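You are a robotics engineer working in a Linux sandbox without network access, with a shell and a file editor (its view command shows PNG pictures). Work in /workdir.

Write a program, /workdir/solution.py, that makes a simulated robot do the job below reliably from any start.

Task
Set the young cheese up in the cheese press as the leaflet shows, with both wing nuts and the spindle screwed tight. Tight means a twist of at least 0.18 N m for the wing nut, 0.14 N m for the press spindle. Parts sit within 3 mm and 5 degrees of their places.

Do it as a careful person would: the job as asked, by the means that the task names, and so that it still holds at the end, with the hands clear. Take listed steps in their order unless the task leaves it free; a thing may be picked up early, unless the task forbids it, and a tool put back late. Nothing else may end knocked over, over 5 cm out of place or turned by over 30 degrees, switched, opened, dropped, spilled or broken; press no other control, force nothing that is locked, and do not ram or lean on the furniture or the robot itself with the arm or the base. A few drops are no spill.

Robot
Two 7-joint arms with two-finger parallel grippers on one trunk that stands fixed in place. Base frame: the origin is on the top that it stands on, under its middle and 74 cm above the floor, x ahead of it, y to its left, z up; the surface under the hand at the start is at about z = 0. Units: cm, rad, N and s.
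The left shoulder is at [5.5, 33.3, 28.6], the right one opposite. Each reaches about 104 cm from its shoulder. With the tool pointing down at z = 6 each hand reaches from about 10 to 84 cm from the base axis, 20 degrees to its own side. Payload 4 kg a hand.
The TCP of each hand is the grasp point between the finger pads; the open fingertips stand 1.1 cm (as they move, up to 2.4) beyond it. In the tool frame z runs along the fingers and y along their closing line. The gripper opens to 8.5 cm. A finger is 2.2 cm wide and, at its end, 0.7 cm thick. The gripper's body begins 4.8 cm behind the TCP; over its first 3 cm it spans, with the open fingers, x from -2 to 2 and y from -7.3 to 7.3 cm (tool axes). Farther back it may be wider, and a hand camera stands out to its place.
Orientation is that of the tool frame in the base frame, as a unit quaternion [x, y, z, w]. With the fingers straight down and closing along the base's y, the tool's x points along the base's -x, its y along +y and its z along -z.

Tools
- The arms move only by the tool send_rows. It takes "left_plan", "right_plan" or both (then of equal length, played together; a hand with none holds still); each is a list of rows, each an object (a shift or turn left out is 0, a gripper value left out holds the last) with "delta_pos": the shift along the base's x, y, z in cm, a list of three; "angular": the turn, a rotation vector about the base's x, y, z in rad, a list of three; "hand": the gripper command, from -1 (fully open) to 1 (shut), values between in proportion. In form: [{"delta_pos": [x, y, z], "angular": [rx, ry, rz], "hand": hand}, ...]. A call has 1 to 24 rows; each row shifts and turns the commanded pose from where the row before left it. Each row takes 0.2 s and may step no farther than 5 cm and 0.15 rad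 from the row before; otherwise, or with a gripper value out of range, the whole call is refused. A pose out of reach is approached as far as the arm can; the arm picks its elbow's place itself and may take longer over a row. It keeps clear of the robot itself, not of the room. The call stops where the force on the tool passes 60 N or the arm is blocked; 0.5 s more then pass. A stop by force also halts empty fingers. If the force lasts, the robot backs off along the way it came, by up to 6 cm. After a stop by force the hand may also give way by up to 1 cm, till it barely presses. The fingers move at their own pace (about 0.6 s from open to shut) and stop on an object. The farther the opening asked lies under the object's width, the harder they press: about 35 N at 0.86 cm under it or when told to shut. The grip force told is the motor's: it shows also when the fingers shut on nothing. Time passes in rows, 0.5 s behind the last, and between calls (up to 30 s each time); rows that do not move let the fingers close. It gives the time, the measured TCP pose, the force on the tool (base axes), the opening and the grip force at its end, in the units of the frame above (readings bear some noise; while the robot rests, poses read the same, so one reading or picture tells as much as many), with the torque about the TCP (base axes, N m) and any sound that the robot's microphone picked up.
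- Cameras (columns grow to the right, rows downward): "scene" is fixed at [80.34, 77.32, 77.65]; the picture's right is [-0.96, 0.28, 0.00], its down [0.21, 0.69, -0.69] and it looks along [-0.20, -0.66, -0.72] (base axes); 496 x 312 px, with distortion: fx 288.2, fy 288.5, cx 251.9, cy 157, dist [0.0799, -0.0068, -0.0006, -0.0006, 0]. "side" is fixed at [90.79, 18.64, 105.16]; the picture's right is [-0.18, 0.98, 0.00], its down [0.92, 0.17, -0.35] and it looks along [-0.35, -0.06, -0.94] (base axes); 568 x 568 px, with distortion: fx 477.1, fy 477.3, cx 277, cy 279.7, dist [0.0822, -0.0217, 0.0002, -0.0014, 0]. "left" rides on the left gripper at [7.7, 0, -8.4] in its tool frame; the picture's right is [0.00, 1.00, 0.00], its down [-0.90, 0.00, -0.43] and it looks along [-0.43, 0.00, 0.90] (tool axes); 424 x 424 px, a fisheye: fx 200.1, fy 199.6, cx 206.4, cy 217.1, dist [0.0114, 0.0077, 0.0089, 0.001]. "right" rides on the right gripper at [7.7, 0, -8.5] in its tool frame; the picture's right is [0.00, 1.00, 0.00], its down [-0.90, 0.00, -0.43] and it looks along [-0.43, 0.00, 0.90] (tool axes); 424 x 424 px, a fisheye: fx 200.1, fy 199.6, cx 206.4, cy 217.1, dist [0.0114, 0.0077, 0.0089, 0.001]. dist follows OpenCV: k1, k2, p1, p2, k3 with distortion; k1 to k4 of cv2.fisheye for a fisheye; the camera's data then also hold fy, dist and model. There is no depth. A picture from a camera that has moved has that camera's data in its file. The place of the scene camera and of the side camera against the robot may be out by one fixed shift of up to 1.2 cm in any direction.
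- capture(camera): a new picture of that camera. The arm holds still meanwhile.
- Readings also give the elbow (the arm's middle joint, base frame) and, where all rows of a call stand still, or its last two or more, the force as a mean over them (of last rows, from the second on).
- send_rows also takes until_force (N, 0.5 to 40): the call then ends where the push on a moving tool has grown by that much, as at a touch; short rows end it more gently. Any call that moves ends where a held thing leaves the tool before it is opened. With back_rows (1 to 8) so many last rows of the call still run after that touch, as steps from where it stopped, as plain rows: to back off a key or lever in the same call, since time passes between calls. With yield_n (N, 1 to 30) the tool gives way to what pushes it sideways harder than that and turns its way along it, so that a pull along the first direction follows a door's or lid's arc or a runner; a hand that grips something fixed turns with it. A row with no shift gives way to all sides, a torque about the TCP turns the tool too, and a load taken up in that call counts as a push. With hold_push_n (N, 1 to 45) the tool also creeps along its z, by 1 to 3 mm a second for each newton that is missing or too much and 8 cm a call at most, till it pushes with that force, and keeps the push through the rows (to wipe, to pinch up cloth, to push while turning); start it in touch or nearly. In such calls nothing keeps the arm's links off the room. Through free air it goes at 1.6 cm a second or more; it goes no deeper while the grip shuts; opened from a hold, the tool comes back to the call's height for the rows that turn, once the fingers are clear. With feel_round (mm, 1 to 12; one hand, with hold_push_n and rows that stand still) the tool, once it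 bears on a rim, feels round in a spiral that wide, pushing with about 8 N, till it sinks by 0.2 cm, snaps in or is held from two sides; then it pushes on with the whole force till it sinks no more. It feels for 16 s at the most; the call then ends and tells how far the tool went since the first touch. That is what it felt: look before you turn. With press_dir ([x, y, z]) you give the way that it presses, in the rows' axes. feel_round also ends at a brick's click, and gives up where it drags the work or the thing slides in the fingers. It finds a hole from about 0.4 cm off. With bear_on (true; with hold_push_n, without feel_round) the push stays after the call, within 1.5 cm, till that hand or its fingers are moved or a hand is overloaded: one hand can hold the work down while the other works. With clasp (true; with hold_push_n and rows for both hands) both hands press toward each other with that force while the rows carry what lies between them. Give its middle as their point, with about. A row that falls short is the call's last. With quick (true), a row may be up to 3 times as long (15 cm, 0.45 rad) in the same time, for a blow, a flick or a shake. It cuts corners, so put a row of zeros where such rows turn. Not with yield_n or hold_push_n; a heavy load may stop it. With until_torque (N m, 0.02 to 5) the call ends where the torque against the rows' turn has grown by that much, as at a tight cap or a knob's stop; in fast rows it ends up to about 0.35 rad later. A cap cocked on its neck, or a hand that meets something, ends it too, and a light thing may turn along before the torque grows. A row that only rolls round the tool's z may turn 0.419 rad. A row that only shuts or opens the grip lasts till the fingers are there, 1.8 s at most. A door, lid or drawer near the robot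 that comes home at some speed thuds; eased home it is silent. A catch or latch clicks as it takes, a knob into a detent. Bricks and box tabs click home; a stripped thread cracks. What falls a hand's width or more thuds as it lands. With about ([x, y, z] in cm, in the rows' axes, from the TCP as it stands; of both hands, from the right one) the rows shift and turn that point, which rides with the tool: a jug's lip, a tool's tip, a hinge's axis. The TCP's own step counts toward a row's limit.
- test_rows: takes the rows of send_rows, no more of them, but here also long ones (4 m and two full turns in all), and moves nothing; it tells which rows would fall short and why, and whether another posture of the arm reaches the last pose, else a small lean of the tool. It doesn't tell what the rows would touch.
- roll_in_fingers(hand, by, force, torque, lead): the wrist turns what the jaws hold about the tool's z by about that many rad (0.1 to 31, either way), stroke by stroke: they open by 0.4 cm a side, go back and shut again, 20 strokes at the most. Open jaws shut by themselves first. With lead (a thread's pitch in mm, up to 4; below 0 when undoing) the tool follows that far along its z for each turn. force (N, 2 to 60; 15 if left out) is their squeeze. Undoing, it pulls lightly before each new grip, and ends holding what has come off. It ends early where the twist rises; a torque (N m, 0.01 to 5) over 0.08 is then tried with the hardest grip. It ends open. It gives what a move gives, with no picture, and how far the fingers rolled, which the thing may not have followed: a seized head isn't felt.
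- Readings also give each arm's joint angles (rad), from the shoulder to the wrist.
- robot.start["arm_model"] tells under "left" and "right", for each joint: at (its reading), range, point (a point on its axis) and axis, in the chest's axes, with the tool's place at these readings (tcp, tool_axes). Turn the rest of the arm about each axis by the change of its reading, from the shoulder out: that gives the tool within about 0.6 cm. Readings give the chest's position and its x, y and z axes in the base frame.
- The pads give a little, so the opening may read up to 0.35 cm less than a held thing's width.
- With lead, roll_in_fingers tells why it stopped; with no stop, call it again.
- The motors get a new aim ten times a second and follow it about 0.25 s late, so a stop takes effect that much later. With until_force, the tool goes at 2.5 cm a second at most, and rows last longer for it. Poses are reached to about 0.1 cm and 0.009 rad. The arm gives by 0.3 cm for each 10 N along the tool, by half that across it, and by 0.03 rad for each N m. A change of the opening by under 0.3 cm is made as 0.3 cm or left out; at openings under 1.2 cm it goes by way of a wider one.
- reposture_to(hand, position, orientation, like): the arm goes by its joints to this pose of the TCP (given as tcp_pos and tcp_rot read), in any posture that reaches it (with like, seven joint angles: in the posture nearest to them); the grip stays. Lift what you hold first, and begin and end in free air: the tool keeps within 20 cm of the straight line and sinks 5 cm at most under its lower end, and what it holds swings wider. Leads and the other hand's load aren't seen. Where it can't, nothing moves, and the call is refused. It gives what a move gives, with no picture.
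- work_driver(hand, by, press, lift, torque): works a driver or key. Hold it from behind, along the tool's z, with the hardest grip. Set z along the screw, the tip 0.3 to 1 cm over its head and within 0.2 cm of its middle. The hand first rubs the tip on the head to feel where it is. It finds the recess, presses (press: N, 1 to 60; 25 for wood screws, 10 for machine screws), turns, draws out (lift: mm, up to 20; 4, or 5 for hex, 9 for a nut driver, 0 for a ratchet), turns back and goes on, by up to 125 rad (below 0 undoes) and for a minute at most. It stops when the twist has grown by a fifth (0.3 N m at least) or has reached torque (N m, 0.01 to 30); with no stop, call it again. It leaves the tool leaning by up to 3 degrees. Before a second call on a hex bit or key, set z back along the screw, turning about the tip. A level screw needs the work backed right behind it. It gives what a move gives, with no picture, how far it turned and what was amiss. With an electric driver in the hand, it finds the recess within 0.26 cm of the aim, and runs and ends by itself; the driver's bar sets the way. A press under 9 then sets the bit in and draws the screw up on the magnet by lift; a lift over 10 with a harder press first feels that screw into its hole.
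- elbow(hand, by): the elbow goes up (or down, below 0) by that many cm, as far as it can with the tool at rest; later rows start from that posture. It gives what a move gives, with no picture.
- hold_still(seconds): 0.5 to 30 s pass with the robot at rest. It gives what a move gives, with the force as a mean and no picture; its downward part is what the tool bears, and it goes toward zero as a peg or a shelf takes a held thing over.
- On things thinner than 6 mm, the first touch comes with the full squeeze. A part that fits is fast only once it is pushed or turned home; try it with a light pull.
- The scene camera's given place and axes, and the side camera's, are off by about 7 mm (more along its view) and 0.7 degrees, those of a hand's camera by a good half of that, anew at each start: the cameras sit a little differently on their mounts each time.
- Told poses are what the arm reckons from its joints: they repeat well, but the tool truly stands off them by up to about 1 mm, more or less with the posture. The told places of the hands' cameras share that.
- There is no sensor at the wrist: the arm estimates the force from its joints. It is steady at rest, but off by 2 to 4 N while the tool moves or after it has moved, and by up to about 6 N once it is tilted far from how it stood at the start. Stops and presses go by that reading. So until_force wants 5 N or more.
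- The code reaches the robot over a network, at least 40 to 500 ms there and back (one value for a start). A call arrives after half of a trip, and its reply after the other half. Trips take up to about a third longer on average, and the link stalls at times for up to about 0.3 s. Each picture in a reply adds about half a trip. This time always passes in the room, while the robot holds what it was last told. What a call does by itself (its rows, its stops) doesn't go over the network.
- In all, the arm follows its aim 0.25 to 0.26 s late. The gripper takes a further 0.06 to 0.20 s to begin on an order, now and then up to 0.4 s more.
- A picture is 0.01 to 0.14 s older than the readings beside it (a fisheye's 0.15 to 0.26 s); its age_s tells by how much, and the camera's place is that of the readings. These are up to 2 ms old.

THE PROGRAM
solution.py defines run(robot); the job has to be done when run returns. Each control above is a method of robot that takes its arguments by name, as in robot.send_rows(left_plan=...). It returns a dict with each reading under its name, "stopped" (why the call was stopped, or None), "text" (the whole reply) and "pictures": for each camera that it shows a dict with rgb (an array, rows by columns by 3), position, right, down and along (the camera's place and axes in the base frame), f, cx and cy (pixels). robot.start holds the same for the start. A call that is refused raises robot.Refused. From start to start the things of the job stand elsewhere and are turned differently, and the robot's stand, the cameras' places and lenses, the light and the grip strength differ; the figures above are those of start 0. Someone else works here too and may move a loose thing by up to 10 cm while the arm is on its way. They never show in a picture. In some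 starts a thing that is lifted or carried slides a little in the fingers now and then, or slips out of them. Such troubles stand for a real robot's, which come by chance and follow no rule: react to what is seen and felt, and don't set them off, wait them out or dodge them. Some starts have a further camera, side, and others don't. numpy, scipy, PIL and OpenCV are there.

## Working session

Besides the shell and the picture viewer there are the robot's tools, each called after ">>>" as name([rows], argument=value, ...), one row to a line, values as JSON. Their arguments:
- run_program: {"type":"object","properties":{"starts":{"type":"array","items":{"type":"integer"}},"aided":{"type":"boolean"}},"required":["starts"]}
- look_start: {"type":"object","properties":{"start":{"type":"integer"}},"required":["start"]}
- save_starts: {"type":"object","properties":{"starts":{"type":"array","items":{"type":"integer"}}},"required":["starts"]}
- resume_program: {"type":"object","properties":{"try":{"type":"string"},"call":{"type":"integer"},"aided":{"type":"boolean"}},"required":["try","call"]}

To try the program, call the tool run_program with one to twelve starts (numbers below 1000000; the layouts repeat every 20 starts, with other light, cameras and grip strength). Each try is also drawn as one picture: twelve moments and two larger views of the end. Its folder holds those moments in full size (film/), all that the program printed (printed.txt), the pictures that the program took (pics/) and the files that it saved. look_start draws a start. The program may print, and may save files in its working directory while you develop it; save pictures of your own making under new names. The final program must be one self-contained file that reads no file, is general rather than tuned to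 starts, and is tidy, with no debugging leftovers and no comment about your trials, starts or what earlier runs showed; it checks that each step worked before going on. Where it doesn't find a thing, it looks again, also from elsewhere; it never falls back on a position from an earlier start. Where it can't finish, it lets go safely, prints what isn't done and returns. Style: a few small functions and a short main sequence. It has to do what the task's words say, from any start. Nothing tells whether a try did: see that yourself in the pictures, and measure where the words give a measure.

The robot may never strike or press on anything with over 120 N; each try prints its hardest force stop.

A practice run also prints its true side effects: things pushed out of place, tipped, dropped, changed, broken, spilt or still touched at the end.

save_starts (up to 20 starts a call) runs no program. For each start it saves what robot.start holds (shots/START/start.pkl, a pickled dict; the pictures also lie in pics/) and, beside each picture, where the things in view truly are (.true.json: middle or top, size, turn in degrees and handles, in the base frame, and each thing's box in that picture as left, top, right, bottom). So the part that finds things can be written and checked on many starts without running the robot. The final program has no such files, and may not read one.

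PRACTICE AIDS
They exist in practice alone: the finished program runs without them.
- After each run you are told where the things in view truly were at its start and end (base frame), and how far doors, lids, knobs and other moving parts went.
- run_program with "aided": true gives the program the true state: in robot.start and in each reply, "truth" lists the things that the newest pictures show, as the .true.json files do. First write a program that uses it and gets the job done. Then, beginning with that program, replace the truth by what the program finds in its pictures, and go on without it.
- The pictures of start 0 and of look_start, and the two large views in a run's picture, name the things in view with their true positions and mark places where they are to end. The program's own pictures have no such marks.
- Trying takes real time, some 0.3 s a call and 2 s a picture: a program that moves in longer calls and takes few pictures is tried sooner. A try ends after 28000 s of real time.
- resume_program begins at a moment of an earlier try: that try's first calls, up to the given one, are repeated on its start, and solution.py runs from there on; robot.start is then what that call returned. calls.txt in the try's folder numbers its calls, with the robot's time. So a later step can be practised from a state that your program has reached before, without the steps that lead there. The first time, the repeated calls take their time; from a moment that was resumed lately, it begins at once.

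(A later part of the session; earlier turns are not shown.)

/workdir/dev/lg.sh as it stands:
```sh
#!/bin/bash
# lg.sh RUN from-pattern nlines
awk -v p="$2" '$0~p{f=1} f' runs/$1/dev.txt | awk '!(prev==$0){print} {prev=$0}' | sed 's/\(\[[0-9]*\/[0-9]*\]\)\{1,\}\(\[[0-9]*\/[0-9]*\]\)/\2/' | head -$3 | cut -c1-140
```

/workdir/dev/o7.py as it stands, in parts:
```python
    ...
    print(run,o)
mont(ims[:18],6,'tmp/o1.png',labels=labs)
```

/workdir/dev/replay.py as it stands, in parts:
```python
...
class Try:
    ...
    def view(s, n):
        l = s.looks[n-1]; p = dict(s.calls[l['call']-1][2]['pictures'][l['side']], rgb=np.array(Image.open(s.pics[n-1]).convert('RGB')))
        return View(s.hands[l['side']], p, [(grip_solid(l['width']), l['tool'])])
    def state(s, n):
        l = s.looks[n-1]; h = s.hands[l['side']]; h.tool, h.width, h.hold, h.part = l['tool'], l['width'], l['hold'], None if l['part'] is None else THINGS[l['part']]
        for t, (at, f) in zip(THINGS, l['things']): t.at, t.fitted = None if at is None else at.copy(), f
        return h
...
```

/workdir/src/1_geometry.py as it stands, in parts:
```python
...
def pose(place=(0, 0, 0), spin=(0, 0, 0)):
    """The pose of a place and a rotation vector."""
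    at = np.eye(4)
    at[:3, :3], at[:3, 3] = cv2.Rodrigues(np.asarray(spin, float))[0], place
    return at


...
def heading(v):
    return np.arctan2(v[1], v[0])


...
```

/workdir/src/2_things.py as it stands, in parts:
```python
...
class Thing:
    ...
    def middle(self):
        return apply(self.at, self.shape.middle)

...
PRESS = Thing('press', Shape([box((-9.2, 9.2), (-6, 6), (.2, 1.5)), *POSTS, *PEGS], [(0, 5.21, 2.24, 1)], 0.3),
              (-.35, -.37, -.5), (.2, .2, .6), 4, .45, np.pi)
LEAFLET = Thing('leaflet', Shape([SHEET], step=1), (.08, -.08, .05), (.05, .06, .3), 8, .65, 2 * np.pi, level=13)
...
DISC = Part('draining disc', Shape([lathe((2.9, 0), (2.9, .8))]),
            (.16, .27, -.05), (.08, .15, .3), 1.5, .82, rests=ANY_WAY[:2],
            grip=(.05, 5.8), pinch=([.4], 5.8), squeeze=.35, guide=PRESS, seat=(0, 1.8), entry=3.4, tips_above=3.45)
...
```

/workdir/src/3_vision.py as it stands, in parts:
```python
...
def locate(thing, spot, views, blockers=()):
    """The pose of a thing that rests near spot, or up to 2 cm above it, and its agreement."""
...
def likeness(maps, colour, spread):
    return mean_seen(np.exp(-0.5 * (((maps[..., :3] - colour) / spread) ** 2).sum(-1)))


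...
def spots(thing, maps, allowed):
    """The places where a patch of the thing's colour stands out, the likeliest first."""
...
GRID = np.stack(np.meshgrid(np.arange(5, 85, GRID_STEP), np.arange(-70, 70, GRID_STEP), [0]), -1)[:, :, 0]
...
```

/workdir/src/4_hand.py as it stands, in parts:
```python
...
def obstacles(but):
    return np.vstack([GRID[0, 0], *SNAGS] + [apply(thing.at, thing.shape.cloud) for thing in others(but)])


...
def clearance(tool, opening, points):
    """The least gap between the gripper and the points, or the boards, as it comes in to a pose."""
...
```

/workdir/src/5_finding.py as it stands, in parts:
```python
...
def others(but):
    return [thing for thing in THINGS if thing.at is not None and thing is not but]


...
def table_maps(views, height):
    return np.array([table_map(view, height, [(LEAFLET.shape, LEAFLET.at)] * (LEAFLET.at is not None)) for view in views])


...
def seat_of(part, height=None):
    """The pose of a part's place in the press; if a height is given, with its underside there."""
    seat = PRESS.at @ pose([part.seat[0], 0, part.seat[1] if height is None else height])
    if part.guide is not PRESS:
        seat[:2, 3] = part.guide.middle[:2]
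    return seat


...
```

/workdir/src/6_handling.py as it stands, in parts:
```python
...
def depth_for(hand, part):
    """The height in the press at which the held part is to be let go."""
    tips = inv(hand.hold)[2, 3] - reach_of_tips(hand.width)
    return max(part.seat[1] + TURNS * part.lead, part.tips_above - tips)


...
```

>>> run_program(starts=[7,8,16,17,6,9,12,13,14,18], aided=true)

```text
start 7: the program ran to its end; ended at 1887 s after 892 calls; force stops 0; side effects: none; picture: runs/024_start7/film.png
truly, at the start (base frame, cm): cheese press middle [45.5, 1.7, 7.5], turned 146.0 degrees; draining disc middle [56.5, -24.5, 2.0], turned 90.0 degrees; cheese mould middle [32.6, -36.0, 3.3], turned -111.0 degrees; young cheese middle [45.9, -15.0, 2.5], turned 1.0 degrees; wooden follower middle [34.2, -16.7, 2.6], turned -12.0 degrees; crossbar middle [48.5, 41.3, 1.6], turned 175.0 degrees; press spindle middle [47.8, 35.5, 3.3], turned 86.0 degrees; wing nut middle [50.6, 16.4, 1.9], turned 47.0 degrees; wing nut middle [58.9, 35.4, 1.9], turned -162.0 degrees; mould parts board middle [49.0, -30.5, 0.8], turned 90.0 degrees; spindle parts board middle [51.8, 29.3, 1.9], turned 84.0 degrees; cheese press leaflet middle [19.9, 6.2, 13.3], turned 90.0 degrees
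truly, at the end (base frame, cm): cheese press middle [45.5, 1.7, 7.5], turned 146.0 degrees; draining disc middle [45.5, 1.6, 2.2], turned 107.0 degrees; cheese mould middle [45.4, 1.6, 5.4], turned -95.0 degrees; young cheese middle [45.3, 1.4, 4.8], turned -26.0 degrees; wooden follower middle [45.5, 1.7, 8.9], turned -56.0 degrees; crossbar middle [45.5, 1.7, 13.0], turned 146.0 degrees; press spindle middle [45.5, 1.7, 14.3], turned -116.0 degrees; wing nut middle [39.6, 5.5, 14.8], turned 1.0 degrees; wing nut middle [51.3, -2.2, 14.8], turned -83.0 degrees; mould parts board middle [49.0, -30.5, 0.8], turned 90.0 degrees; spindle parts board middle [51.8, 29.3, 1.9], turned 84.0 degrees
Trying the crossbar again: the crossbar needs more room round it
Trying the wing nut again: the wing nut slipped out of the fingers
The cheese is set up in the press.
calls 892 shots 137 real 3324 cpu 45 mem 284

start 8: the program ran to its end; ended at 1440 s after 677 calls; force stops 0; side effects: none; picture: runs/024_start8/film.png
truly, at the start (base frame, cm): cheese press middle [49.9, -3.1, 7.5], turned 108.0 degrees; draining disc middle [60.1, -24.8, 2.0], turned 90.0 degrees; cheese mould middle [66.8, -37.9, 3.6], turned -124.0 degrees; young cheese middle [53.0, -20.2, 3.0], turned -3.0 degrees; wooden follower middle [49.6, -33.9, 2.8], turned -103.0 degrees; crossbar middle [51.8, 39.9, 1.6], turned -170.0 degrees; press spindle middle [45.7, 31.0, 3.3], turned 156.0 degrees; wing nut middle [52.7, 12.6, 1.1], turned -21.0 degrees; wing nut middle [54.3, 27.8, 1.9], turned 0.0 degrees; cheese press leaflet middle [27.4, 6.7, 13.3], turned 89.0 degrees; spindle parts board middle [54.0, 29.0, 1.9], turned 91.0 degrees; mould parts board middle [52.6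, -30.9, 0.8], turned 90.0 degrees
truly, at the end (base frame, cm): cheese press middle [49.9, -3.1, 7.5], turned 108.0 degrees; draining disc middle [49.9, -3.2, 2.2], turned 139.0 degrees; cheese mould middle [49.9, -3.2, 5.4], turned -66.0 degrees; young cheese middle [49.7, -3.2, 4.8], turned 31.0 degrees; wooden follower middle [49.9, -3.2, 8.9], turned -71.0 degrees; crossbar middle [49.9, -3.2, 13.0], turned 108.0 degrees; press spindle middle [49.9, -3.2, 14.3], turned -124.0 degrees; wing nut middle [47.7, 3.5, 14.8], turned 22.0 degrees; wing nut middle [52.0, -9.8, 14.8], turned 23.0 degrees; mould parts board middle [52.6, -30.9, 0.8], turned 90.0 degrees; spindle parts board middle [53.9, 29.0, 1.9], turned 91.0 degrees; cheese press leaflet middle [27.4, 6.7, 13.3], turned 89.0 degrees
The cheese is set up in the press.
calls 677 shots 117 real 2537 cpu 39 mem 290

start 16: the program ran to its end; ended at 912 s after 448 calls; force stops 0; side effects: none; picture: runs/024_start16/film.png
truly, at the start (base frame, cm): cheese press middle [48.3, -3.0, 7.5], turned 86.0 degrees; draining disc middle [61.3, -24.2, 2.0], turned 92.0 degrees; cheese mould middle [37.5, -31.7, 3.3], turned -1.0 degrees; young cheese middle [52.1, -23.2, 3.0], turned 64.0 degrees; wooden follower middle [55.8, -41.7, 2.8], turned 1.0 degrees; crossbar middle [64.6, 30.1, 1.6], turned 92.0 degrees; press spindle middle [58.9, 33.0, 3.3], turned -68.0 degrees; wing nut middle [56.3, 18.2, 1.9], turned 34.0 degrees; wing nut middle [50.5, 39.4, 1.9], turned -55.0 degrees; cheese press leaflet middle [25.2, 2.0, 13.3], turned 83.0 degrees; spindle parts board middle [55.1, 29.7, 1.9], turned 92.0 degrees; mould parts board middle [54.0, -30.5, 0.8], turned 92.0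 degrees
truly, at the end (base frame, cm): cheese press middle [48.3, -3.0, 7.5], turned 86.0 degrees; draining disc middle [48.4, -3.0, 2.2], turned 129.0 degrees; cheese mould middle [48.2, -3.0, 5.4], turned -47.0 degrees; young cheese middle [48.2, -3.1, 4.8], turned 95.0 degrees; wooden follower middle [48.2, -3.0, 9.0], turned 53.0 degrees; crossbar middle [50.0, 26.6, 2.4], turned 84.0 degrees; press spindle middle [59.8, 33.3, 3.1], turned 22.0 degrees; wing nut middle [56.3, 18.2, 1.9], turned 34.0 degrees; wing nut middle [50.5, 39.4, 1.9], turned -55.0 degrees; mould parts board middle [54.0, -30.5, 0.8], turned 92.0 degrees; spindle parts board middle [55.1, 29.7, 1.9], turned 92.0 degrees
Trying the draining disc again: there is no room for the gripper at the draining disc
Trying the crossbar again: the crossbar needs more room round it
Gave up: the crossbar was not found. Not done: crossbar, wing nut, wing nut, spindle
calls 448 shots 102 real 1329 cpu 58 mem 291

start 17: the program ran to its end; ended at 1705 s after 771 calls; force stops 0; side effects: none; picture: runs/024_start17/film.png
truly, at the start (base frame, cm): cheese press middle [48.9, -3.5, 7.5], turned -62.0 degrees; draining disc middle [61.5, -24.5, 2.0], turned 90.0 degrees; cheese mould middle [67.4, -44.6, 3.3], turned 9.0 degrees; young cheese middle [50.9, -22.0, 3.0], turned 48.0 degrees; wooden follower middle [40.5, -38.4, 2.8], turned -21.0 degrees; crossbar middle [62.3, 41.1, 1.6], turned 76.0 degrees; press spindle middle [45.2, 35.2, 3.3], turned -92.0 degrees; wing nut middle [49.3, 10.6, 1.1], turned -6.0 degrees; wing nut middle [46.3, 44.1, 0.8], turned 14.0 degrees; spindle parts board middle [54.0, 28.5, 1.9], turned 90.0 degrees; mould parts board middle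 [54.0, -30.5, 0.8], turned 90.0 degrees; cheese press leaflet middle [24.8, -1.5, 13.3], turned 83.0 degrees
truly, at the end (base frame, cm): cheese press middle [48.9, -3.5, 7.5], turned -63.0 degrees; draining disc middle [48.8, -3.4, 2.2], turned 135.0 degrees; cheese mould middle [48.9, -3.4, 5.4], turned 62.0 degrees; young cheese middle [48.8, -3.4, 4.8], turned 90.0 degrees; wooden follower middle [49.0, -3.4, 8.9], turned 31.0 degrees; crossbar middle [49.0, -3.4, 13.0], turned -63.0 degrees; press spindle middle [49.0, -3.4, 14.3], turned -130.0 degrees; wing nut middle [45.7, 2.8, 14.9], turned -6.0 degrees; wing nut middle [52.1, -9.7, 14.8], turned -101.0 degrees; mould parts board middle [54.0, -30.5, 0.8], turned 90.0 degrees; spindle parts board middle [54.0, 28.5, 1.9], turned 90.0 degrees
Trying the wing nut again: the wing nut needs more room round it
The cheese is set up in the press.
calls 771 shots 126 real 3039 cpu 48 mem 290

start 6: the program ran to its end; ended at 1965 s after 942 calls; force stops 0; side effects: none; picture: runs/024_start6/film.png
truly, at the start (base frame, cm): cheese press middle [44.1, -7.4, 7.5], turned 77.0 degrees; draining disc middle [60.8, -28.2, 2.0], turned 103.0 degrees; cheese mould middle [67.3, -39.8, 3.6], turned -160.0 degrees; young cheese middle [58.9, -37.2, 3.0], turned -175.0 degrees; wooden follower middle [51.9, -40.8, 2.8], turned 50.0 degrees; crossbar middle [64.8, 23.9, 1.6], turned 89.0 degrees; press spindle middle [53.7, 31.4, 3.3], turned 40.0 degrees; wing nut middle [51.0, 12.8, 1.9], turned 66.0 degrees; wing nut middle [52.2, 37.0, 1.9], turned -16.0 degrees; spindle parts board middle [55.3, 24.0, 1.9], turned 89.0 degrees; mould parts board middle [54.9, -35.8, 0.8], turned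 103.0 degrees; cheese press leaflet middle [25.0, -6.0, 13.3], turned 90.0 degrees
truly, at the end (base frame, cm): cheese press middle [43.9, -7.4, 7.5], turned 75.0 degrees; draining disc middle [43.8, -7.4, 2.2], turned 33.0 degrees; cheese mould middle [43.9, -7.3, 5.4], turned -130.0 degrees; young cheese middle [44.0, -7.3, 4.8], turned -135.0 degrees; wooden follower middle [43.9, -7.4, 8.9], turned 119.0 degrees; crossbar middle [43.9, -7.5, 13.0], turned 75.0 degrees; press spindle middle [43.9, -7.5, 14.3], turned -127.0 degrees; wing nut middle [42.1, -14.2, 14.8], turned -176.0 degrees; wing nut middle [45.7, -0.7, 14.8], turned 100.0 degrees; mould parts board middle [54.9, -35.8, 0.8], turned 103.0 degrees; spindle parts board middle [55.3, 24.0, 1.9], turned 89.0 degrees
Trying the follower again: the follower slipped out of the fingers
Trying the wing nut again: the wing nut has moved
Trying the wing nut again: the wing nut slipped out of the fingers
Trying the wing nut again: the wing nut slipped out of the fingers
Trying the wing nut again: the wing nut needs more room round it
Trying the spindle again: the spindle has moved
Trying the spindle again: the spindle has moved
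Trying the spindle again: the spindle has moved
The cheese is set up in the press.
calls 942 shots 177 real 3183 cpu 57 mem 293

start 9: the program ran to its end; ended at 922 s after 514 calls; force stops 0; side effects: none; picture: runs/024_start9/film.png
truly, at the start (base frame, cm): cheese press middle [51.7, -0.9, 7.5], turned -7.0 degrees; draining disc middle [59.5, -18.1, 2.0], turned 102.0 degrees; cheese mould middle [38.7, -22.1, 3.6], turned -175.0 degrees; young cheese middle [53.2, -20.4, 3.0], turned 13.0 degrees; wooden follower middle [59.1, -30.9, 2.8], turned 139.0 degrees; crossbar middle [63.7, 37.6, 1.6], turned -94.0 degrees; press spindle middle [47.0, 42.7, 3.3], turned 154.0 degrees; wing nut middle [58.1, 24.1, 1.9], turned -28.0 degrees; wing nut middle [53.7, 44.6, 1.9], turned -94.0 degrees; cheese press leaflet middle [25.0, 4.0, 13.3], turned 90.0 degrees; spindle parts board middle [52.9, 34.0, 1.9], turned 94.0 degrees; mould parts board middle [53.4, -25.5, 0.8], turned 102.0 degrees
truly, at the end (base frame, cm): cheese press middle [51.7, -0.9, 7.5], turned -7.0 degrees; draining disc middle [51.8, -0.9, 2.2], turned 121.0 degrees; cheese mould middle [51.7, -1.0, 5.4], turned -157.0 degrees; young cheese middle [51.8, -1.0, 4.8], turned 33.0 degrees; wooden follower middle [51.8, -1.0, 8.9], turned 174.0 degrees; crossbar middle [51.8, -0.9, 13.0], turned 173.0 degrees; press spindle middle [46.6, 41.9, 3.1], turned -116.0 degrees; wing nut middle [62.3, -3.0, 1.1], turned 52.0 degrees; wing nut middle [53.7, 44.6, 1.9], turned -94.0 degrees; spindle parts board middle [52.9, 34.0, 1.9], turned 94.0 degrees; mould parts board middle [53.4, -25.5, 0.8], turned 102.0 degrees; kitchen door lever middle [22.9, -74.4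, 28.1], turned to -0.0 degrees (shut 0.0, open 40.0)
truly, parts that move: kitchen door lever turns from 0 (shut) to 40 (open) degrees: -0 at the start, -0 to -0 on the way, -0 at the end
Trying the wing nut again: the wing nut slipped out of the fingers
Trying the wing nut again: there is no room for the gripper at the wing nut
Trying the wing nut again: there is no room for the gripper at the wing nut
Trying the wing nut again: there is no room for the gripper at the wing nut
Trying the wing nut again: there is no room for the gripper at the wing nut
Trying the wing nut again: there is no room for the gripper at the wing nut
Trying the wing nut again: there is no room for the gripper at the wing nut
Trying the wing nut again: there is no room for the gripper at the wing nut
Trying the wing nut again: there is no room for the gripper at the wing nut
Trying the wing nut again: there is no room for the gripper at the wing nut
Trying the wing nut again: there is no room for the gripper at the wing nut
Trying the wing nut again: there is no room for the gripper at the wing nut
Gave up: the wing nut could not be fitted. Not done: wing nut, wing nut, spindle
calls 514 shots 109 real 1369 cpu 56 mem 292

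start 12: the program ran to its end; ended at 926 s after 438 calls; force stops 0; side effects: none; picture: runs/024_start12/film.png
truly, at the start (base frame, cm): cheese press middle [49.1, -2.4, 7.5], turned -8.0 degrees; draining disc middle [60.3, -22.1, 2.0], turned 92.0 degrees; cheese mould middle [40.9, -22.5, 3.6], turned 54.0 degrees; young cheese middle [44.2, -14.7, 2.8], turned 123.0 degrees; wooden follower middle [39.3, -34.2, 2.8], turned 46.0 degrees; crossbar middle [63.4, 27.6, 1.6], turned 91.0 degrees; press spindle middle [48.9, 35.1, 3.3], turned 107.0 degrees; wing nut middle [58.4, 20.3, 1.9], turned -1.0 degrees; wing nut middle [56.4, 38.3, 1.9], turned -174.0 degrees; cheese press leaflet middle [24.8, 0.4, 13.3], turned 89.0 degrees; mould parts board middle [53.0, -28.4, 0.8], turned 92.0 degrees; spindle parts board middle [53.9, 27.4, 1.9], turned 91.0 degrees
truly, at the end (base frame, cm): cheese press middle [49.1, -2.4, 7.5], turned -8.0 degrees; draining disc middle [53.7, -34.8, 1.2], turned 95.0 degrees; cheese mould middle [40.9, -22.5, 3.6], turned 54.0 degrees; young cheese middle [44.2, -14.7, 2.8], turned 123.0 degrees; wooden follower middle [39.3, -34.2, 2.8], turned 46.0 degrees; crossbar middle [63.4, 27.6, 1.6], turned 91.0 degrees; press spindle middle [48.9, 35.1, 3.3], turned 107.0 degrees; wing nut middle [58.4, 20.3, 1.9], turned -1.0 degrees; wing nut middle [56.4, 38.3, 1.9], turned -174.0 degrees; mould parts board middle [53.0, -28.4, 0.8], turned 92.0 degrees; spindle parts board middle [53.9, 27.4, 1.9], turned 91.0 degrees
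Trying the draining disc again: there is no room for the gripper at the draining disc
Trying the draining disc again: there is no room for the gripper at the draining disc
Trying the draining disc again: there is no room for the gripper at the draining disc
Trying the draining disc again: there is no room for the gripper at the draining disc
Trying the draining disc again: there is no room for the gripper at the draining disc
Trying the draining disc again: there is no room for the gripper at the draining disc
Trying the draining disc again: there is no room for the gripper at the draining disc
Trying the draining disc again: there is no room for the gripper at the draining disc
Trying the draining disc again: there is no room for the gripper at the draining disc
Trying the draining disc again: there is no room for the gripper at the draining disc
Trying the draining disc again: there is no room for the gripper at the draining disc
Trying the draining disc again: there is no room for the gripper at the draining disc
Gave up: the draining disc could not be fitted. Not done: draining disc, mould, cheese, follower, crossbar, wing nut, wing nut, sp
calls 438 shots 78 real 1368 cpu 56 mem 290

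start 13: the program ran to its end; ended at 1470 s after 643 calls; force stops 0; side effects: none; picture: runs/024_start13/film.png
truly, at the start (base frame, cm): cheese press middle [48.1, 0.8, 7.5], turned -30.0 degrees; draining disc middle [58.8, -25.7, 2.0], turned 93.0 degrees; cheese mould middle [65.3, -36.1, 3.6], turned 20.0 degrees; young cheese middle [43.5, -32.5, 3.0], turned -89.0 degrees; wooden follower middle [53.7, -36.5, 2.8], turned -100.0 degrees; crossbar middle [63.1, 32.5, 1.6], turned 86.0 degrees; press spindle middle [47.6, 33.9, 3.3], turned -68.0 degrees; wing nut middle [50.9, 17.7, 1.9], turned 4.0 degrees; wing nut middle [49.1, 42.3, 1.1], turned -90.0 degrees; cheese press leaflet middle [25.0, -1.0, 13.3], turned 90.0 degrees; mould parts board middle [51.7, -32.2, 0.8], turned 93.0 degrees; spindle parts board middle [52.9, 27.9, 1.9], turned 89.0 degrees
truly, at the end (base frame, cm): cheese press middle [48.1, 0.7, 7.5], turned -30.0 degrees; draining disc middle [48.2, 0.7, 2.2], turned 109.0 degrees; cheese mould middle [48.1, 0.7, 5.4], turned 29.0 degrees; young cheese middle [48.1, 0.7, 4.8], turned -57.0 degrees; wooden follower middle [48.2, 0.7, 8.9], turned -59.0 degrees; crossbar middle [48.2, 0.7, 13.0], turned -30.0 degrees; press spindle middle [48.2, 0.7, 14.3], turned -128.0 degrees; wing nut middle [54.2, -2.7, 14.8], turned 26.0 degrees; wing nut middle [42.0, 4.2, 14.8], turned -155.0 degrees; mould parts board middle [51.7, -32.2, 0.8], turned 93.0 degrees; spindle parts board middle [52.9, 27.9, 1.9], turned 89.0 degrees
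The cheese is set up in the press.
calls 643 shots 117 real 2592 cpu 39 mem 287

start 14: the program ran to its end; ended at 1488 s after 689 calls; force stops 0; side effects: none; picture: runs/024_start14/film.png
truly, at the start (base frame, cm): cheese press middle [51.7, -2.3, 7.5], turned 178.0 degrees; draining disc middle [61.5, -24.5, 2.0], turned 90.0 degrees; cheese mould middle [37.4, -36.4, 3.3], turned -162.0 degrees; young cheese middle [44.1, -24.1, 3.0], turned -152.0 degrees; wooden follower middle [48.5, -40.1, 2.8], turned 39.0 degrees; crossbar middle [64.7, 33.4, 1.6], turned 124.0 degrees; press spindle middle [50.4, 40.3, 3.3], turned 51.0 degrees; wing nut middle [47.7, 9.5, 1.1], turned 164.0 degrees; wing nut middle [51.7, 31.0, 1.9], turned -31.0 degrees; cheese press leaflet middle [25.0, 11.5, 13.3], turned 85.0 degrees; mould parts board middle [54.0, -30.5, 0.8], turned 90.0 degrees; spindle parts board middle [54.0, 28.5, 1.9], turned 90.0 degrees
truly, at the end (base frame, cm): cheese press middle [51.7, -2.3, 7.5], turned 178.0 degrees; draining disc middle [51.8, -2.3, 2.2], turned 123.0 degrees; cheese mould middle [51.7, -2.4, 5.4], turned -113.0 degrees; young cheese middle [51.7, -2.4, 4.8], turned -137.0 degrees; wooden follower middle [51.7, -2.3, 8.9], turned 84.0 degrees; crossbar middle [51.7, -2.4, 13.0], turned 178.0 degrees; press spindle middle [51.7, -2.4, 14.3], turned -175.0 degrees; wing nut middle [44.7, -2.1, 14.8], turned -158.0 degrees; wing nut middle [58.7, -2.5, 14.8], turned 31.0 degrees; mould parts board middle [54.0, -30.5, 0.8], turned 90.0 degrees; spindle parts board middle [54.0, 28.5, 1.9], turned 90.0 degrees; cheese press leaflet middle [25.0, 11.5, 13.3], turned 85.0 degrees
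The cheese is set up in the press.
calls 689 shots 117 real 2640 cpu 40 mem 287

start 18: the program ran to its end; ended at 1024 s after 434 calls; force stops 0; side effects: none; picture: runs/024_start18/film.png
truly, at the start (base frame, cm): cheese press middle [51.7, -0.4, 7.5], turned 168.0 degrees; draining disc middle [59.4, -21.8, 2.0], turned 97.0 degrees; cheese mould middle [54.6, -34.7, 3.6], turned -166.0 degrees; young cheese middle [49.3, -24.5, 3.0], turned 92.0 degrees; wooden follower middle [51.9, -43.1, 2.5], turned 86.0 degrees; crossbar middle [62.9, 32.1, 1.6], turned -109.0 degrees; press spindle middle [52.4, 30.5, 3.3], turned 94.0 degrees; wing nut middle [53.7, 12.9, 1.1], turned 162.0 degrees; wing nut middle [47.9, 40.9, 1.9], turned -25.0 degrees; mould parts board middle [52.6, -28.6, 0.8], turned 97.0 degrees; spindle parts board middle [54.0, 28.5, 1.9], turned 90.0 degrees; cheese press leaflet middle [25.0, -1.0, 13.3], turned 90.0 degrees
truly, at the end (base frame, cm): cheese press middle [51.7, -0.4, 7.5], turned 168.0 degrees; draining disc middle [60.4, -32.3, 1.2], turned 98.0 degrees; cheese mould middle [54.6, -34.7, 3.6], turned -166.0 degrees; young cheese middle [49.3, -24.5, 3.0], turned 92.0 degrees; wooden follower middle [51.9, -43.1, 2.5], turned 85.0 degrees; crossbar middle [62.9, 32.1, 1.6], turned -109.0 degrees; press spindle middle [52.4, 30.5, 3.3], turned 94.0 degrees; wing nut middle [53.7, 12.9, 1.1], turned 162.0 degrees; wing nut middle [47.9, 40.9, 1.9], turned -25.0 degrees; mould parts board middle [52.6, -28.6, 0.8], turned 97.0 degrees; spindle parts board middle [54.0, 28.5, 1.9], turned 90.0 degrees
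Trying the draining disc again: there is no room for the gripper at the draining disc
Trying the draining disc again: there is no room for the gripper at the draining disc
Trying the draining disc again: there is no room for the gripper at the draining disc
Trying the draining disc again: there is no room for the gripper at the draining disc
Trying the draining disc again: there is no room for the gripper at the draining disc
Trying the draining disc again: there is no room for the gripper at the draining disc
Trying the draining disc again: there is no room for the gripper at the draining disc
Trying the draining disc again: there is no room for the gripper at the draining disc
Trying the draining disc again: there is no room for the gripper at the draining disc
Trying the draining disc again: there is no room for the gripper at the draining disc
Trying the draining disc again: there is no room for the gripper at the draining disc
Trying the draining disc again: there is no room for the gripper at the draining disc
Gave up: the draining disc could not be fitted. Not done: draining disc, mould, cheese, follower, crossbar, wing nut, wing nut, sp
calls 434 shots 78 real 1509 cpu 66 mem 290
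```

```bash
cd /workdir && export OMP_NUM_THREADS=1; dev/lg.sh 024_start12 "in place" 26; echo; grep -n "roomiest drain" runs/024_*/dev.txt | awk -F: '{if(c[$1]++<3)print}' | cut -c1-150
```

```text
in place? draining disc [-13.7   18.13   0.14] 3.8
roomiest draining disc 16 0.92 5.8 [ 60.35 -22.27   3.97   0.05   0.04  -0.    -1.12]
[85/22]  recheck draining disc [-0.01 -0.01 -0.07] 4.9 0.97
  last view 0.95
[88/23]  recheck draining disc [-0.   -0.01 -0.06] 4.4 0.94
  last view 0.84
closed draining disc 5.71
Trying the draining disc again: there is no room for the gripper at the draining disc
[111/26]  guess draining disc [ 53.6  -34.72   0.91] 1 0.97
in place? draining disc [-8.68 31.41 -0.89] 1.0
roomiest draining disc 80 3.98 5.8 [ 53.63 -34.73   2.94   0.     0.02  -0.     0.05]
[117/27]  recheck draining disc [ 0.01 -0.   -0.01] 1.8 0.96
  last view 0.95
[120/28]  recheck draining disc [ 0.01  0.   -0.04] 1.8 0.95
  last view 0.91
closed draining disc 5.8
Trying the draining disc again: there is no room for the gripper at the draining disc
[141/31]  guess draining disc [ 53.66 -34.72   0.9 ] 1 0.96
in place? draining disc [-8.74 31.4  -0.9 ] 1.4
roomiest draining disc 80 3.95 5.8 [ 53.7  -34.73   2.94   0.01   0.02  -0.    -0.01]
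[147/32]  recheck draining disc [ 0.01 -0.   -0.02] 1.8 0.96
  last view 0.94
[150/33]  recheck draining disc [ 0.01 -0.01 -0.03] 1.8 0.94
  last view 0.88
closed draining disc 5.76
Trying the draining disc again: there is no room for the gripper at the draining disc

runs/024_start12/dev.txt:44:roomiest draining disc 16 0.92 5.8 [ 60.35 -22.27   3.97   0.05   0.04  -0.    -1.12]
runs/024_start12/dev.txt:53:roomiest draining disc 80 3.98 5.8 [ 53.63 -34.73   2.94   0.     0.02  -0.     0.05]
runs/024_start12/dev.txt:62:roomiest draining disc 80 3.95 5.8 [ 53.7  -34.73   2.94   0.01   0.02  -0.    -0.01]
runs/024_start13/dev.txt:16:roomiest draining disc 100 2.23 5.8 [ 58.91 -25.8    3.63  -0.     0.01   0.     0.13]
runs/024_start13/dev.txt:22:roomiest draining disc 6 0.29 5.7 [48.23  0.64  5.46  0.    0.   -0.   -0.14]
runs/024_start14/dev.txt:15:roomiest draining disc 95 4.48 5.8 [ 61.5  -24.58   3.66   0.03   0.02  -0.     0.08]
runs/024_start14/dev.txt:21:roomiest draining disc 9 0.26 5.7 [51.73 -2.28  5.45 -0.    0.02  0.    0.16]
runs/024_start16/dev.txt:15:roomiest draining disc 83 4.33 5.8 [ 61.19 -24.3    3.68   0.03  -0.     0.     0.08]
runs/024_start16/dev.txt:24:roomiest draining disc 92 3.77 5.8 [ 63.47 -30.     2.91  -0.03   0.03   0.    -0.09]
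runs/024_start16/dev.txt:30:roomiest draining disc 9 0.28 5.8 [48.14 -2.96  5.45 -0.01  0.01  0.   -0.17]
runs/024_start17/dev.txt:25:roomiest draining disc 95 4.72 5.8 [ 61.53 -24.45   3.68  -0.     0.02   0.     0.09]
runs/024_start17/dev.txt:31:roomiest draining disc 7 0.29 5.8 [48.89 -3.45  5.45 -0.    0.01  0.    0.39]
runs/024_start18/dev.txt:43:roomiest draining disc 79 4.57 5.8 [ 59.34 -21.93   3.71   0.03  -0.01   0.    -0.07]
runs/024_start18/dev.txt:52:roomiest draining disc 94 3.86 5.8 [ 60.38 -32.32   2.92   0.01   0.04  -0.     0.04]
runs/024_start18/dev.txt:61:roomiest draining disc 93 3.95 5.8 [ 60.43 -32.39   2.93   0.01   0.03  -0.    -0.15]
runs/024_start6/dev.txt:15:roomiest draining disc 87 1.82 5.8 [ 60.76 -28.24   3.69   0.01  -0.     0.     0.42]
runs/024_start6/dev.txt:21:roomiest draining disc 2 0.25 5.8 [43.99 -7.43  5.45  0.02 -0.01  0.   -1.35]
runs/024_start7/dev.txt:15:roomiest draining disc 95 4.74 5.8 [ 56.54 -24.57   3.69  -0.01   0.02   0.     0.1 ]
runs/024_start7/dev.txt:21:roomiest draining disc 6 0.3 5.7 [45.55  1.55  5.45  0.    0.   -0.   -0.26]
runs/024_start8/dev.txt:15:roomiest draining disc 83 2.7 5.8 [ 60.09 -24.91   3.66  -0.01   0.01   0.    -0.13]
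runs/024_start8/dev.txt:21:roomiest draining disc 8 0.3 5.8 [49.91 -3.16  5.44 -0.01  0.    0.    0.25]
runs/024_start9/dev.txt:16:roomiest draining disc 44 3.41 5.8 [ 59.67 -18.1    3.7    0.     0.02  -0.     0.01]
runs/024_start9/dev.txt:22:roomiest draining disc 9 0.27 5.8 [51.9  -0.9   5.45  0.    0.01 -0.    0.04]
```

```bash
cd /workdir && export OMP_NUM_THREADS=1 && sed -n 1,42p runs/024_start12/dev.txt | cut -c1-100 | awk 'NR<9||NR>30'; cat > dev/q2.py <<'E'
from replay import *
for run,n in (('024_start12',28),('024_start18',28),('024_start16',23),('024_start6',23),('024_start14',23)):
    T=Try(run); h=T.state(n); p=DISC; h.part=p; h.hold=inv(h.tool)@p.at; h.width=5.78
    print(run,[(t.name[:4],t.middle.round()) for t in others(p) if norm((t.middle-PRESS.middle)[:2])<14])
    seat=seat_of(p,depth_for(h,p)); pts=obstacles(p)
    tools=[seat@pose(spin=y*Z)@inv(h.hold) for y in np.arange(0,2*np.pi,np.pi/12)]
    print(np.array([[clearance(t,h.width+e,pts) for t in tools] for e in (1,0)]))
E
python3 dev/q2.py
```

```text
[8/1][11/2][14/3][17/4][22/5][25/6][28/7][31/8]  guess press [49.15 -2.57  0.  ] 0 0.65
[36/9][39/10][42/11][45/12][48/13]mount left [-0.12  0.15  0.79] [0.12 0.27 0.03] [49.08 -2.37 -0.  
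[54/14][57/15][60/16][63/17][66/18]mount right [ 0.23  0.15 -0.2 ] [-0.16 -0.07 -0.37] [49.03 -2.45 
leaflet [41.39 -4.02 -0.  ] -171.5 0.12 -230.91
  guess crossbar [63.48 27.54  0.76] 10 0.6
  guess draining disc [ 60.27 -22.14   1.6 ] 4 0.96
  guess cheese [ 72.   -27.89   2.79] 91 0.23
  guess cheese [ 72.08 -23.09   2.22] 83 0.19
  guess mould [ 28.69 -17.39   4.3 ] 86 0.2
  guess wing nut [58.36 20.32  0.73] 2 0.4
  guess wing nut [56.32 38.38  0.76] 2 0.45
  guess wing nut [58.36 20.32  0.73] 2 0.4
  guess wing nut [48.13 30.81  2.76] 96 0.27
  guess wing nut [ 57.79 -21.87   2.41] 51 0.14
  guess wing nut [ 62.62 -23.96   1.68] 101 0.11
  guess wing nut [ 63.05 -22.8    2.41] 106 0.19
  guess wing nut [ 61.16 -19.79   2.67] 124 0.09
  guess wing nut [ 38.8  -40.7    1.28] 125 0.31
  guess wing nut [ 37.57 -32.72   2.34] 98 0.23
[72/19][75/20][78/21]  guess draining disc [ 60.27 -22.17   1.94] 4 0.97
024_start12 [('pres', array([49., -2.,  2.])), ('leaf', array([41., -4., 13.]))]
[[0. 0. 0. 0. 0. 0. 0. 0. 0. 0. 0. 0. 0. 0. 0. 0. 0. 0. 0. 0. 0. 0. 0. 0.]
 [0. 0. 0. 0. 0. 0. 0. 0. 0. 0. 0. 0. 0. 0. 0. 0. 0. 0. 0. 0. 0. 0. 0. 0.]]
024_start18 [('pres', array([52., -0.,  2.]))]
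[[0. 0. 0. 0. 0. 0. 0. 0. 0. 0. 0. 0. 0. 0. 0. 0. 0. 0. 0. 0. 0. 0. 0. 0.]
 [0. 0. 0. 0. 0. 0. 0. 0. 0. 0. 0. 0. 0. 0. 0. 0. 0. 0. 0. 0. 0. 0. 0. 0.]]
024_start16 [('pres', array([48., -3.,  2.]))]
[[0.   0.1  0.3  0.31 0.   0.   0.   0.3  0.3  0.13 0.   0.   0.   0.1  0.3  0.31 0.   0.   0.   0.3  0.3  0.13 0.   0.  ]
 [0.   0.04 0.05 0.05 0.   0.   0.   0.04 0.05 0.05 0.   0.   0.   0.04 0.05 0.05 0.   0.   0.   0.05 0.04 0.05 0.   0.  ]]
024_start6 [('pres', array([44., -7.,  2.]))]
[[0.08 0.3  0.3  0.   0.   0.   0.3  0.3  0.04 0.   0.   0.   0.08 0.3  0.3  0.   0.   0.   0.3  0.3  0.04 0.   0.   0.  ]
 [0.04 0.04 0.04 0.   0.   0.   0.04 0.04 0.04 0.   0.   0.   0.04 0.04 0.04 0.   0.   0.   0.04 0.04 0.04 0.   0.   0.  ]]
024_start14 [('pres', array([52., -2.,  2.])), ('wing', array([48., 10.,  1.]))]
[[0.   0.05 0.28 0.28 0.   0.   0.   0.29 0.28 0.04 0.   0.   0.   0.05 0.28 0.28 0.   0.   0.   0.29 0.28 0.04 0.   0.  ]
 [0.   0.03 0.02 0.03 0.   0.   0.   0.03 0.02 0.03 0.   0.   0.   0.03 0.02 0.03 0.   0.   0.   0.03 0.03 0.02 0.   0.  ]]
```

```bash
cd /workdir && export OMP_NUM_THREADS=1 && grep -H "^leaflet" runs/02[134]_*/dev.txt | cut -c6-100; cat > dev/q3.py <<'E'
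from replay import *
ims=[]
for run in ('024_start12','024_start18','024_start13'):
    T=Try(run); T.state(19); LEAFLET.at=None
    views=[T.view(n) for n in (1,2,3,4,5,6,7,8,9,10,11,14,15,16)]
    maps=table_maps(views,13); S=spots(LEAFLET,maps,GRID[...,0]<PRESS.at[0,3]); print(S[:4])
    like=likeness(maps,LEAFLET.colour,LEAFLET.spread); ims.append((like*255).astype(np.uint8)[...,None].repeat(3,2))
    ims.append(cv2.resize(views[2].rgb[...,::-1],(400,400)))
    for s in S[:3]: at,fit=locate(LEAFLET,s,views); print(at[:3,3],heading(at[:,0])*57,fit)
cv2.imwrite('tmp/o1.png',np.hstack(ims))
E
python3 dev/q3.py
```

```text
021_start0/dev.txt:leaflet [24.68  7.96  0.  ] 1.81 0.59 209.31
021_start1/dev.txt:leaflet [19.82  3.16 -0.  ] -0.84 0.64 236.55
021_start3/dev.txt:leaflet [26.81 -9.79 -0.  ] -1.39 0.62 233.92
021_start4/dev.txt:leaflet [19.68  0.62 -0.  ] 1.11 0.61 220.17
023_start10/dev.txt:leaflet [24.69  7.72  0.  ] -5.17 0.66 253.1
023_start11/dev.txt:leaflet [19.32  4.06  0.  ] 2.96 0.65 250.86
023_start15/dev.txt:leaflet [19.45 -7.04  0.  ] 0.92 0.59 198.61
023_start16/dev.txt:leaflet [24.78  1.49 -0.  ] -6.82 0.62 221.68
023_start17/dev.txt:leaflet [24.57 -1.01  0.  ] -7.15 0.61 219.85
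023_start19/dev.txt:leaflet [19.59 -6.92  0.  ] 3.79 0.55 164.88
023_start2/dev.txt:leaflet [24.84 -5.73  0.  ] -0.04 0.59 213.84
023_start5/dev.txt:leaflet [19.54 -0.31 -0.  ] 2.84 0.6 208.67
023_start7/dev.txt:leaflet [19.64  5.75  0.  ] -0.03 0.64 242.36
023_start8/dev.txt:leaflet [27.12  6.21  0.  ] -0.63 0.65 256.99
024_start12/dev.txt:leaflet [41.39 -4.02 -0.  ] -171.5 0.12 -230.91
024_start13/dev.txt:leaflet [24.88 -1.72 -0.  ] -0.12 0.62 230.03
024_start14/dev.txt:leaflet [24.64 11.37 -0.  ] -4.72 0.65 236.13
024_start16/dev.txt:leaflet [24.77  1.31  0.  ] -6.69 0.62 223.98
024_start17/dev.txt:leaflet [24.57 -1.04  0.  ] -7.11 0.6 209.37
024_start18/dev.txt:leaflet [43.11 12.84 -0.  ] 171.87 0.07 -265.37
024_start6/dev.txt:leaflet [24.81 -5.96  0.  ] 0.01 0.61 221.57
024_start7/dev.txt:leaflet [19.66  5.79  0.  ] -0.14 0.64 240.89
024_start8/dev.txt:leaflet [27.09  6.19  0.  ] -0.62 0.64 245.77
024_start9/dev.txt:leaflet [24.94  3.43 -0.  ] 0.03 0.67 267.94
[[ 31.25  10.5    0.  ]
 [  5.   -70.     0.  ]
 [  5.    69.65   0.  ]]
[39.54  5.26  0.  ] -176.4947913103066 0.06547591414750309
[ -2.91 -60.12  -0.  ] 127.3687905436453 0.011739977617507091
[ 5.9  74.96 -0.  ] 24.330229093857266 0.018749010524529437
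[[ 34.05  -6.65   0.  ]
 [ 47.   -47.25   0.  ]
 [  5.   -70.     0.  ]
 [  5.    69.65   0.  ]]
[40.89 -3.12 -0.  ] 171.8018989339826 0.059748713346158194
[ 48.22 -40.7   -0.  ] -172.33697923062817 0.10422000857865037
[ 16.55 -86.21   0.  ] -35.31288073496035 0.0019963368101070483
[[ 31.95   5.6    0.  ]
 [  5.   -70.     0.  ]
 [  5.    69.65   0.  ]]
[24.88  0.67  0.  ] -0.1181578264770164 0.29251405061974245
[ -0.03 -66.13   0.  ] 150.74857832644298 0.013019036110546214
[ 3.18 74.63 -0.  ] 22.419563806531496 0.02117226509652254
```

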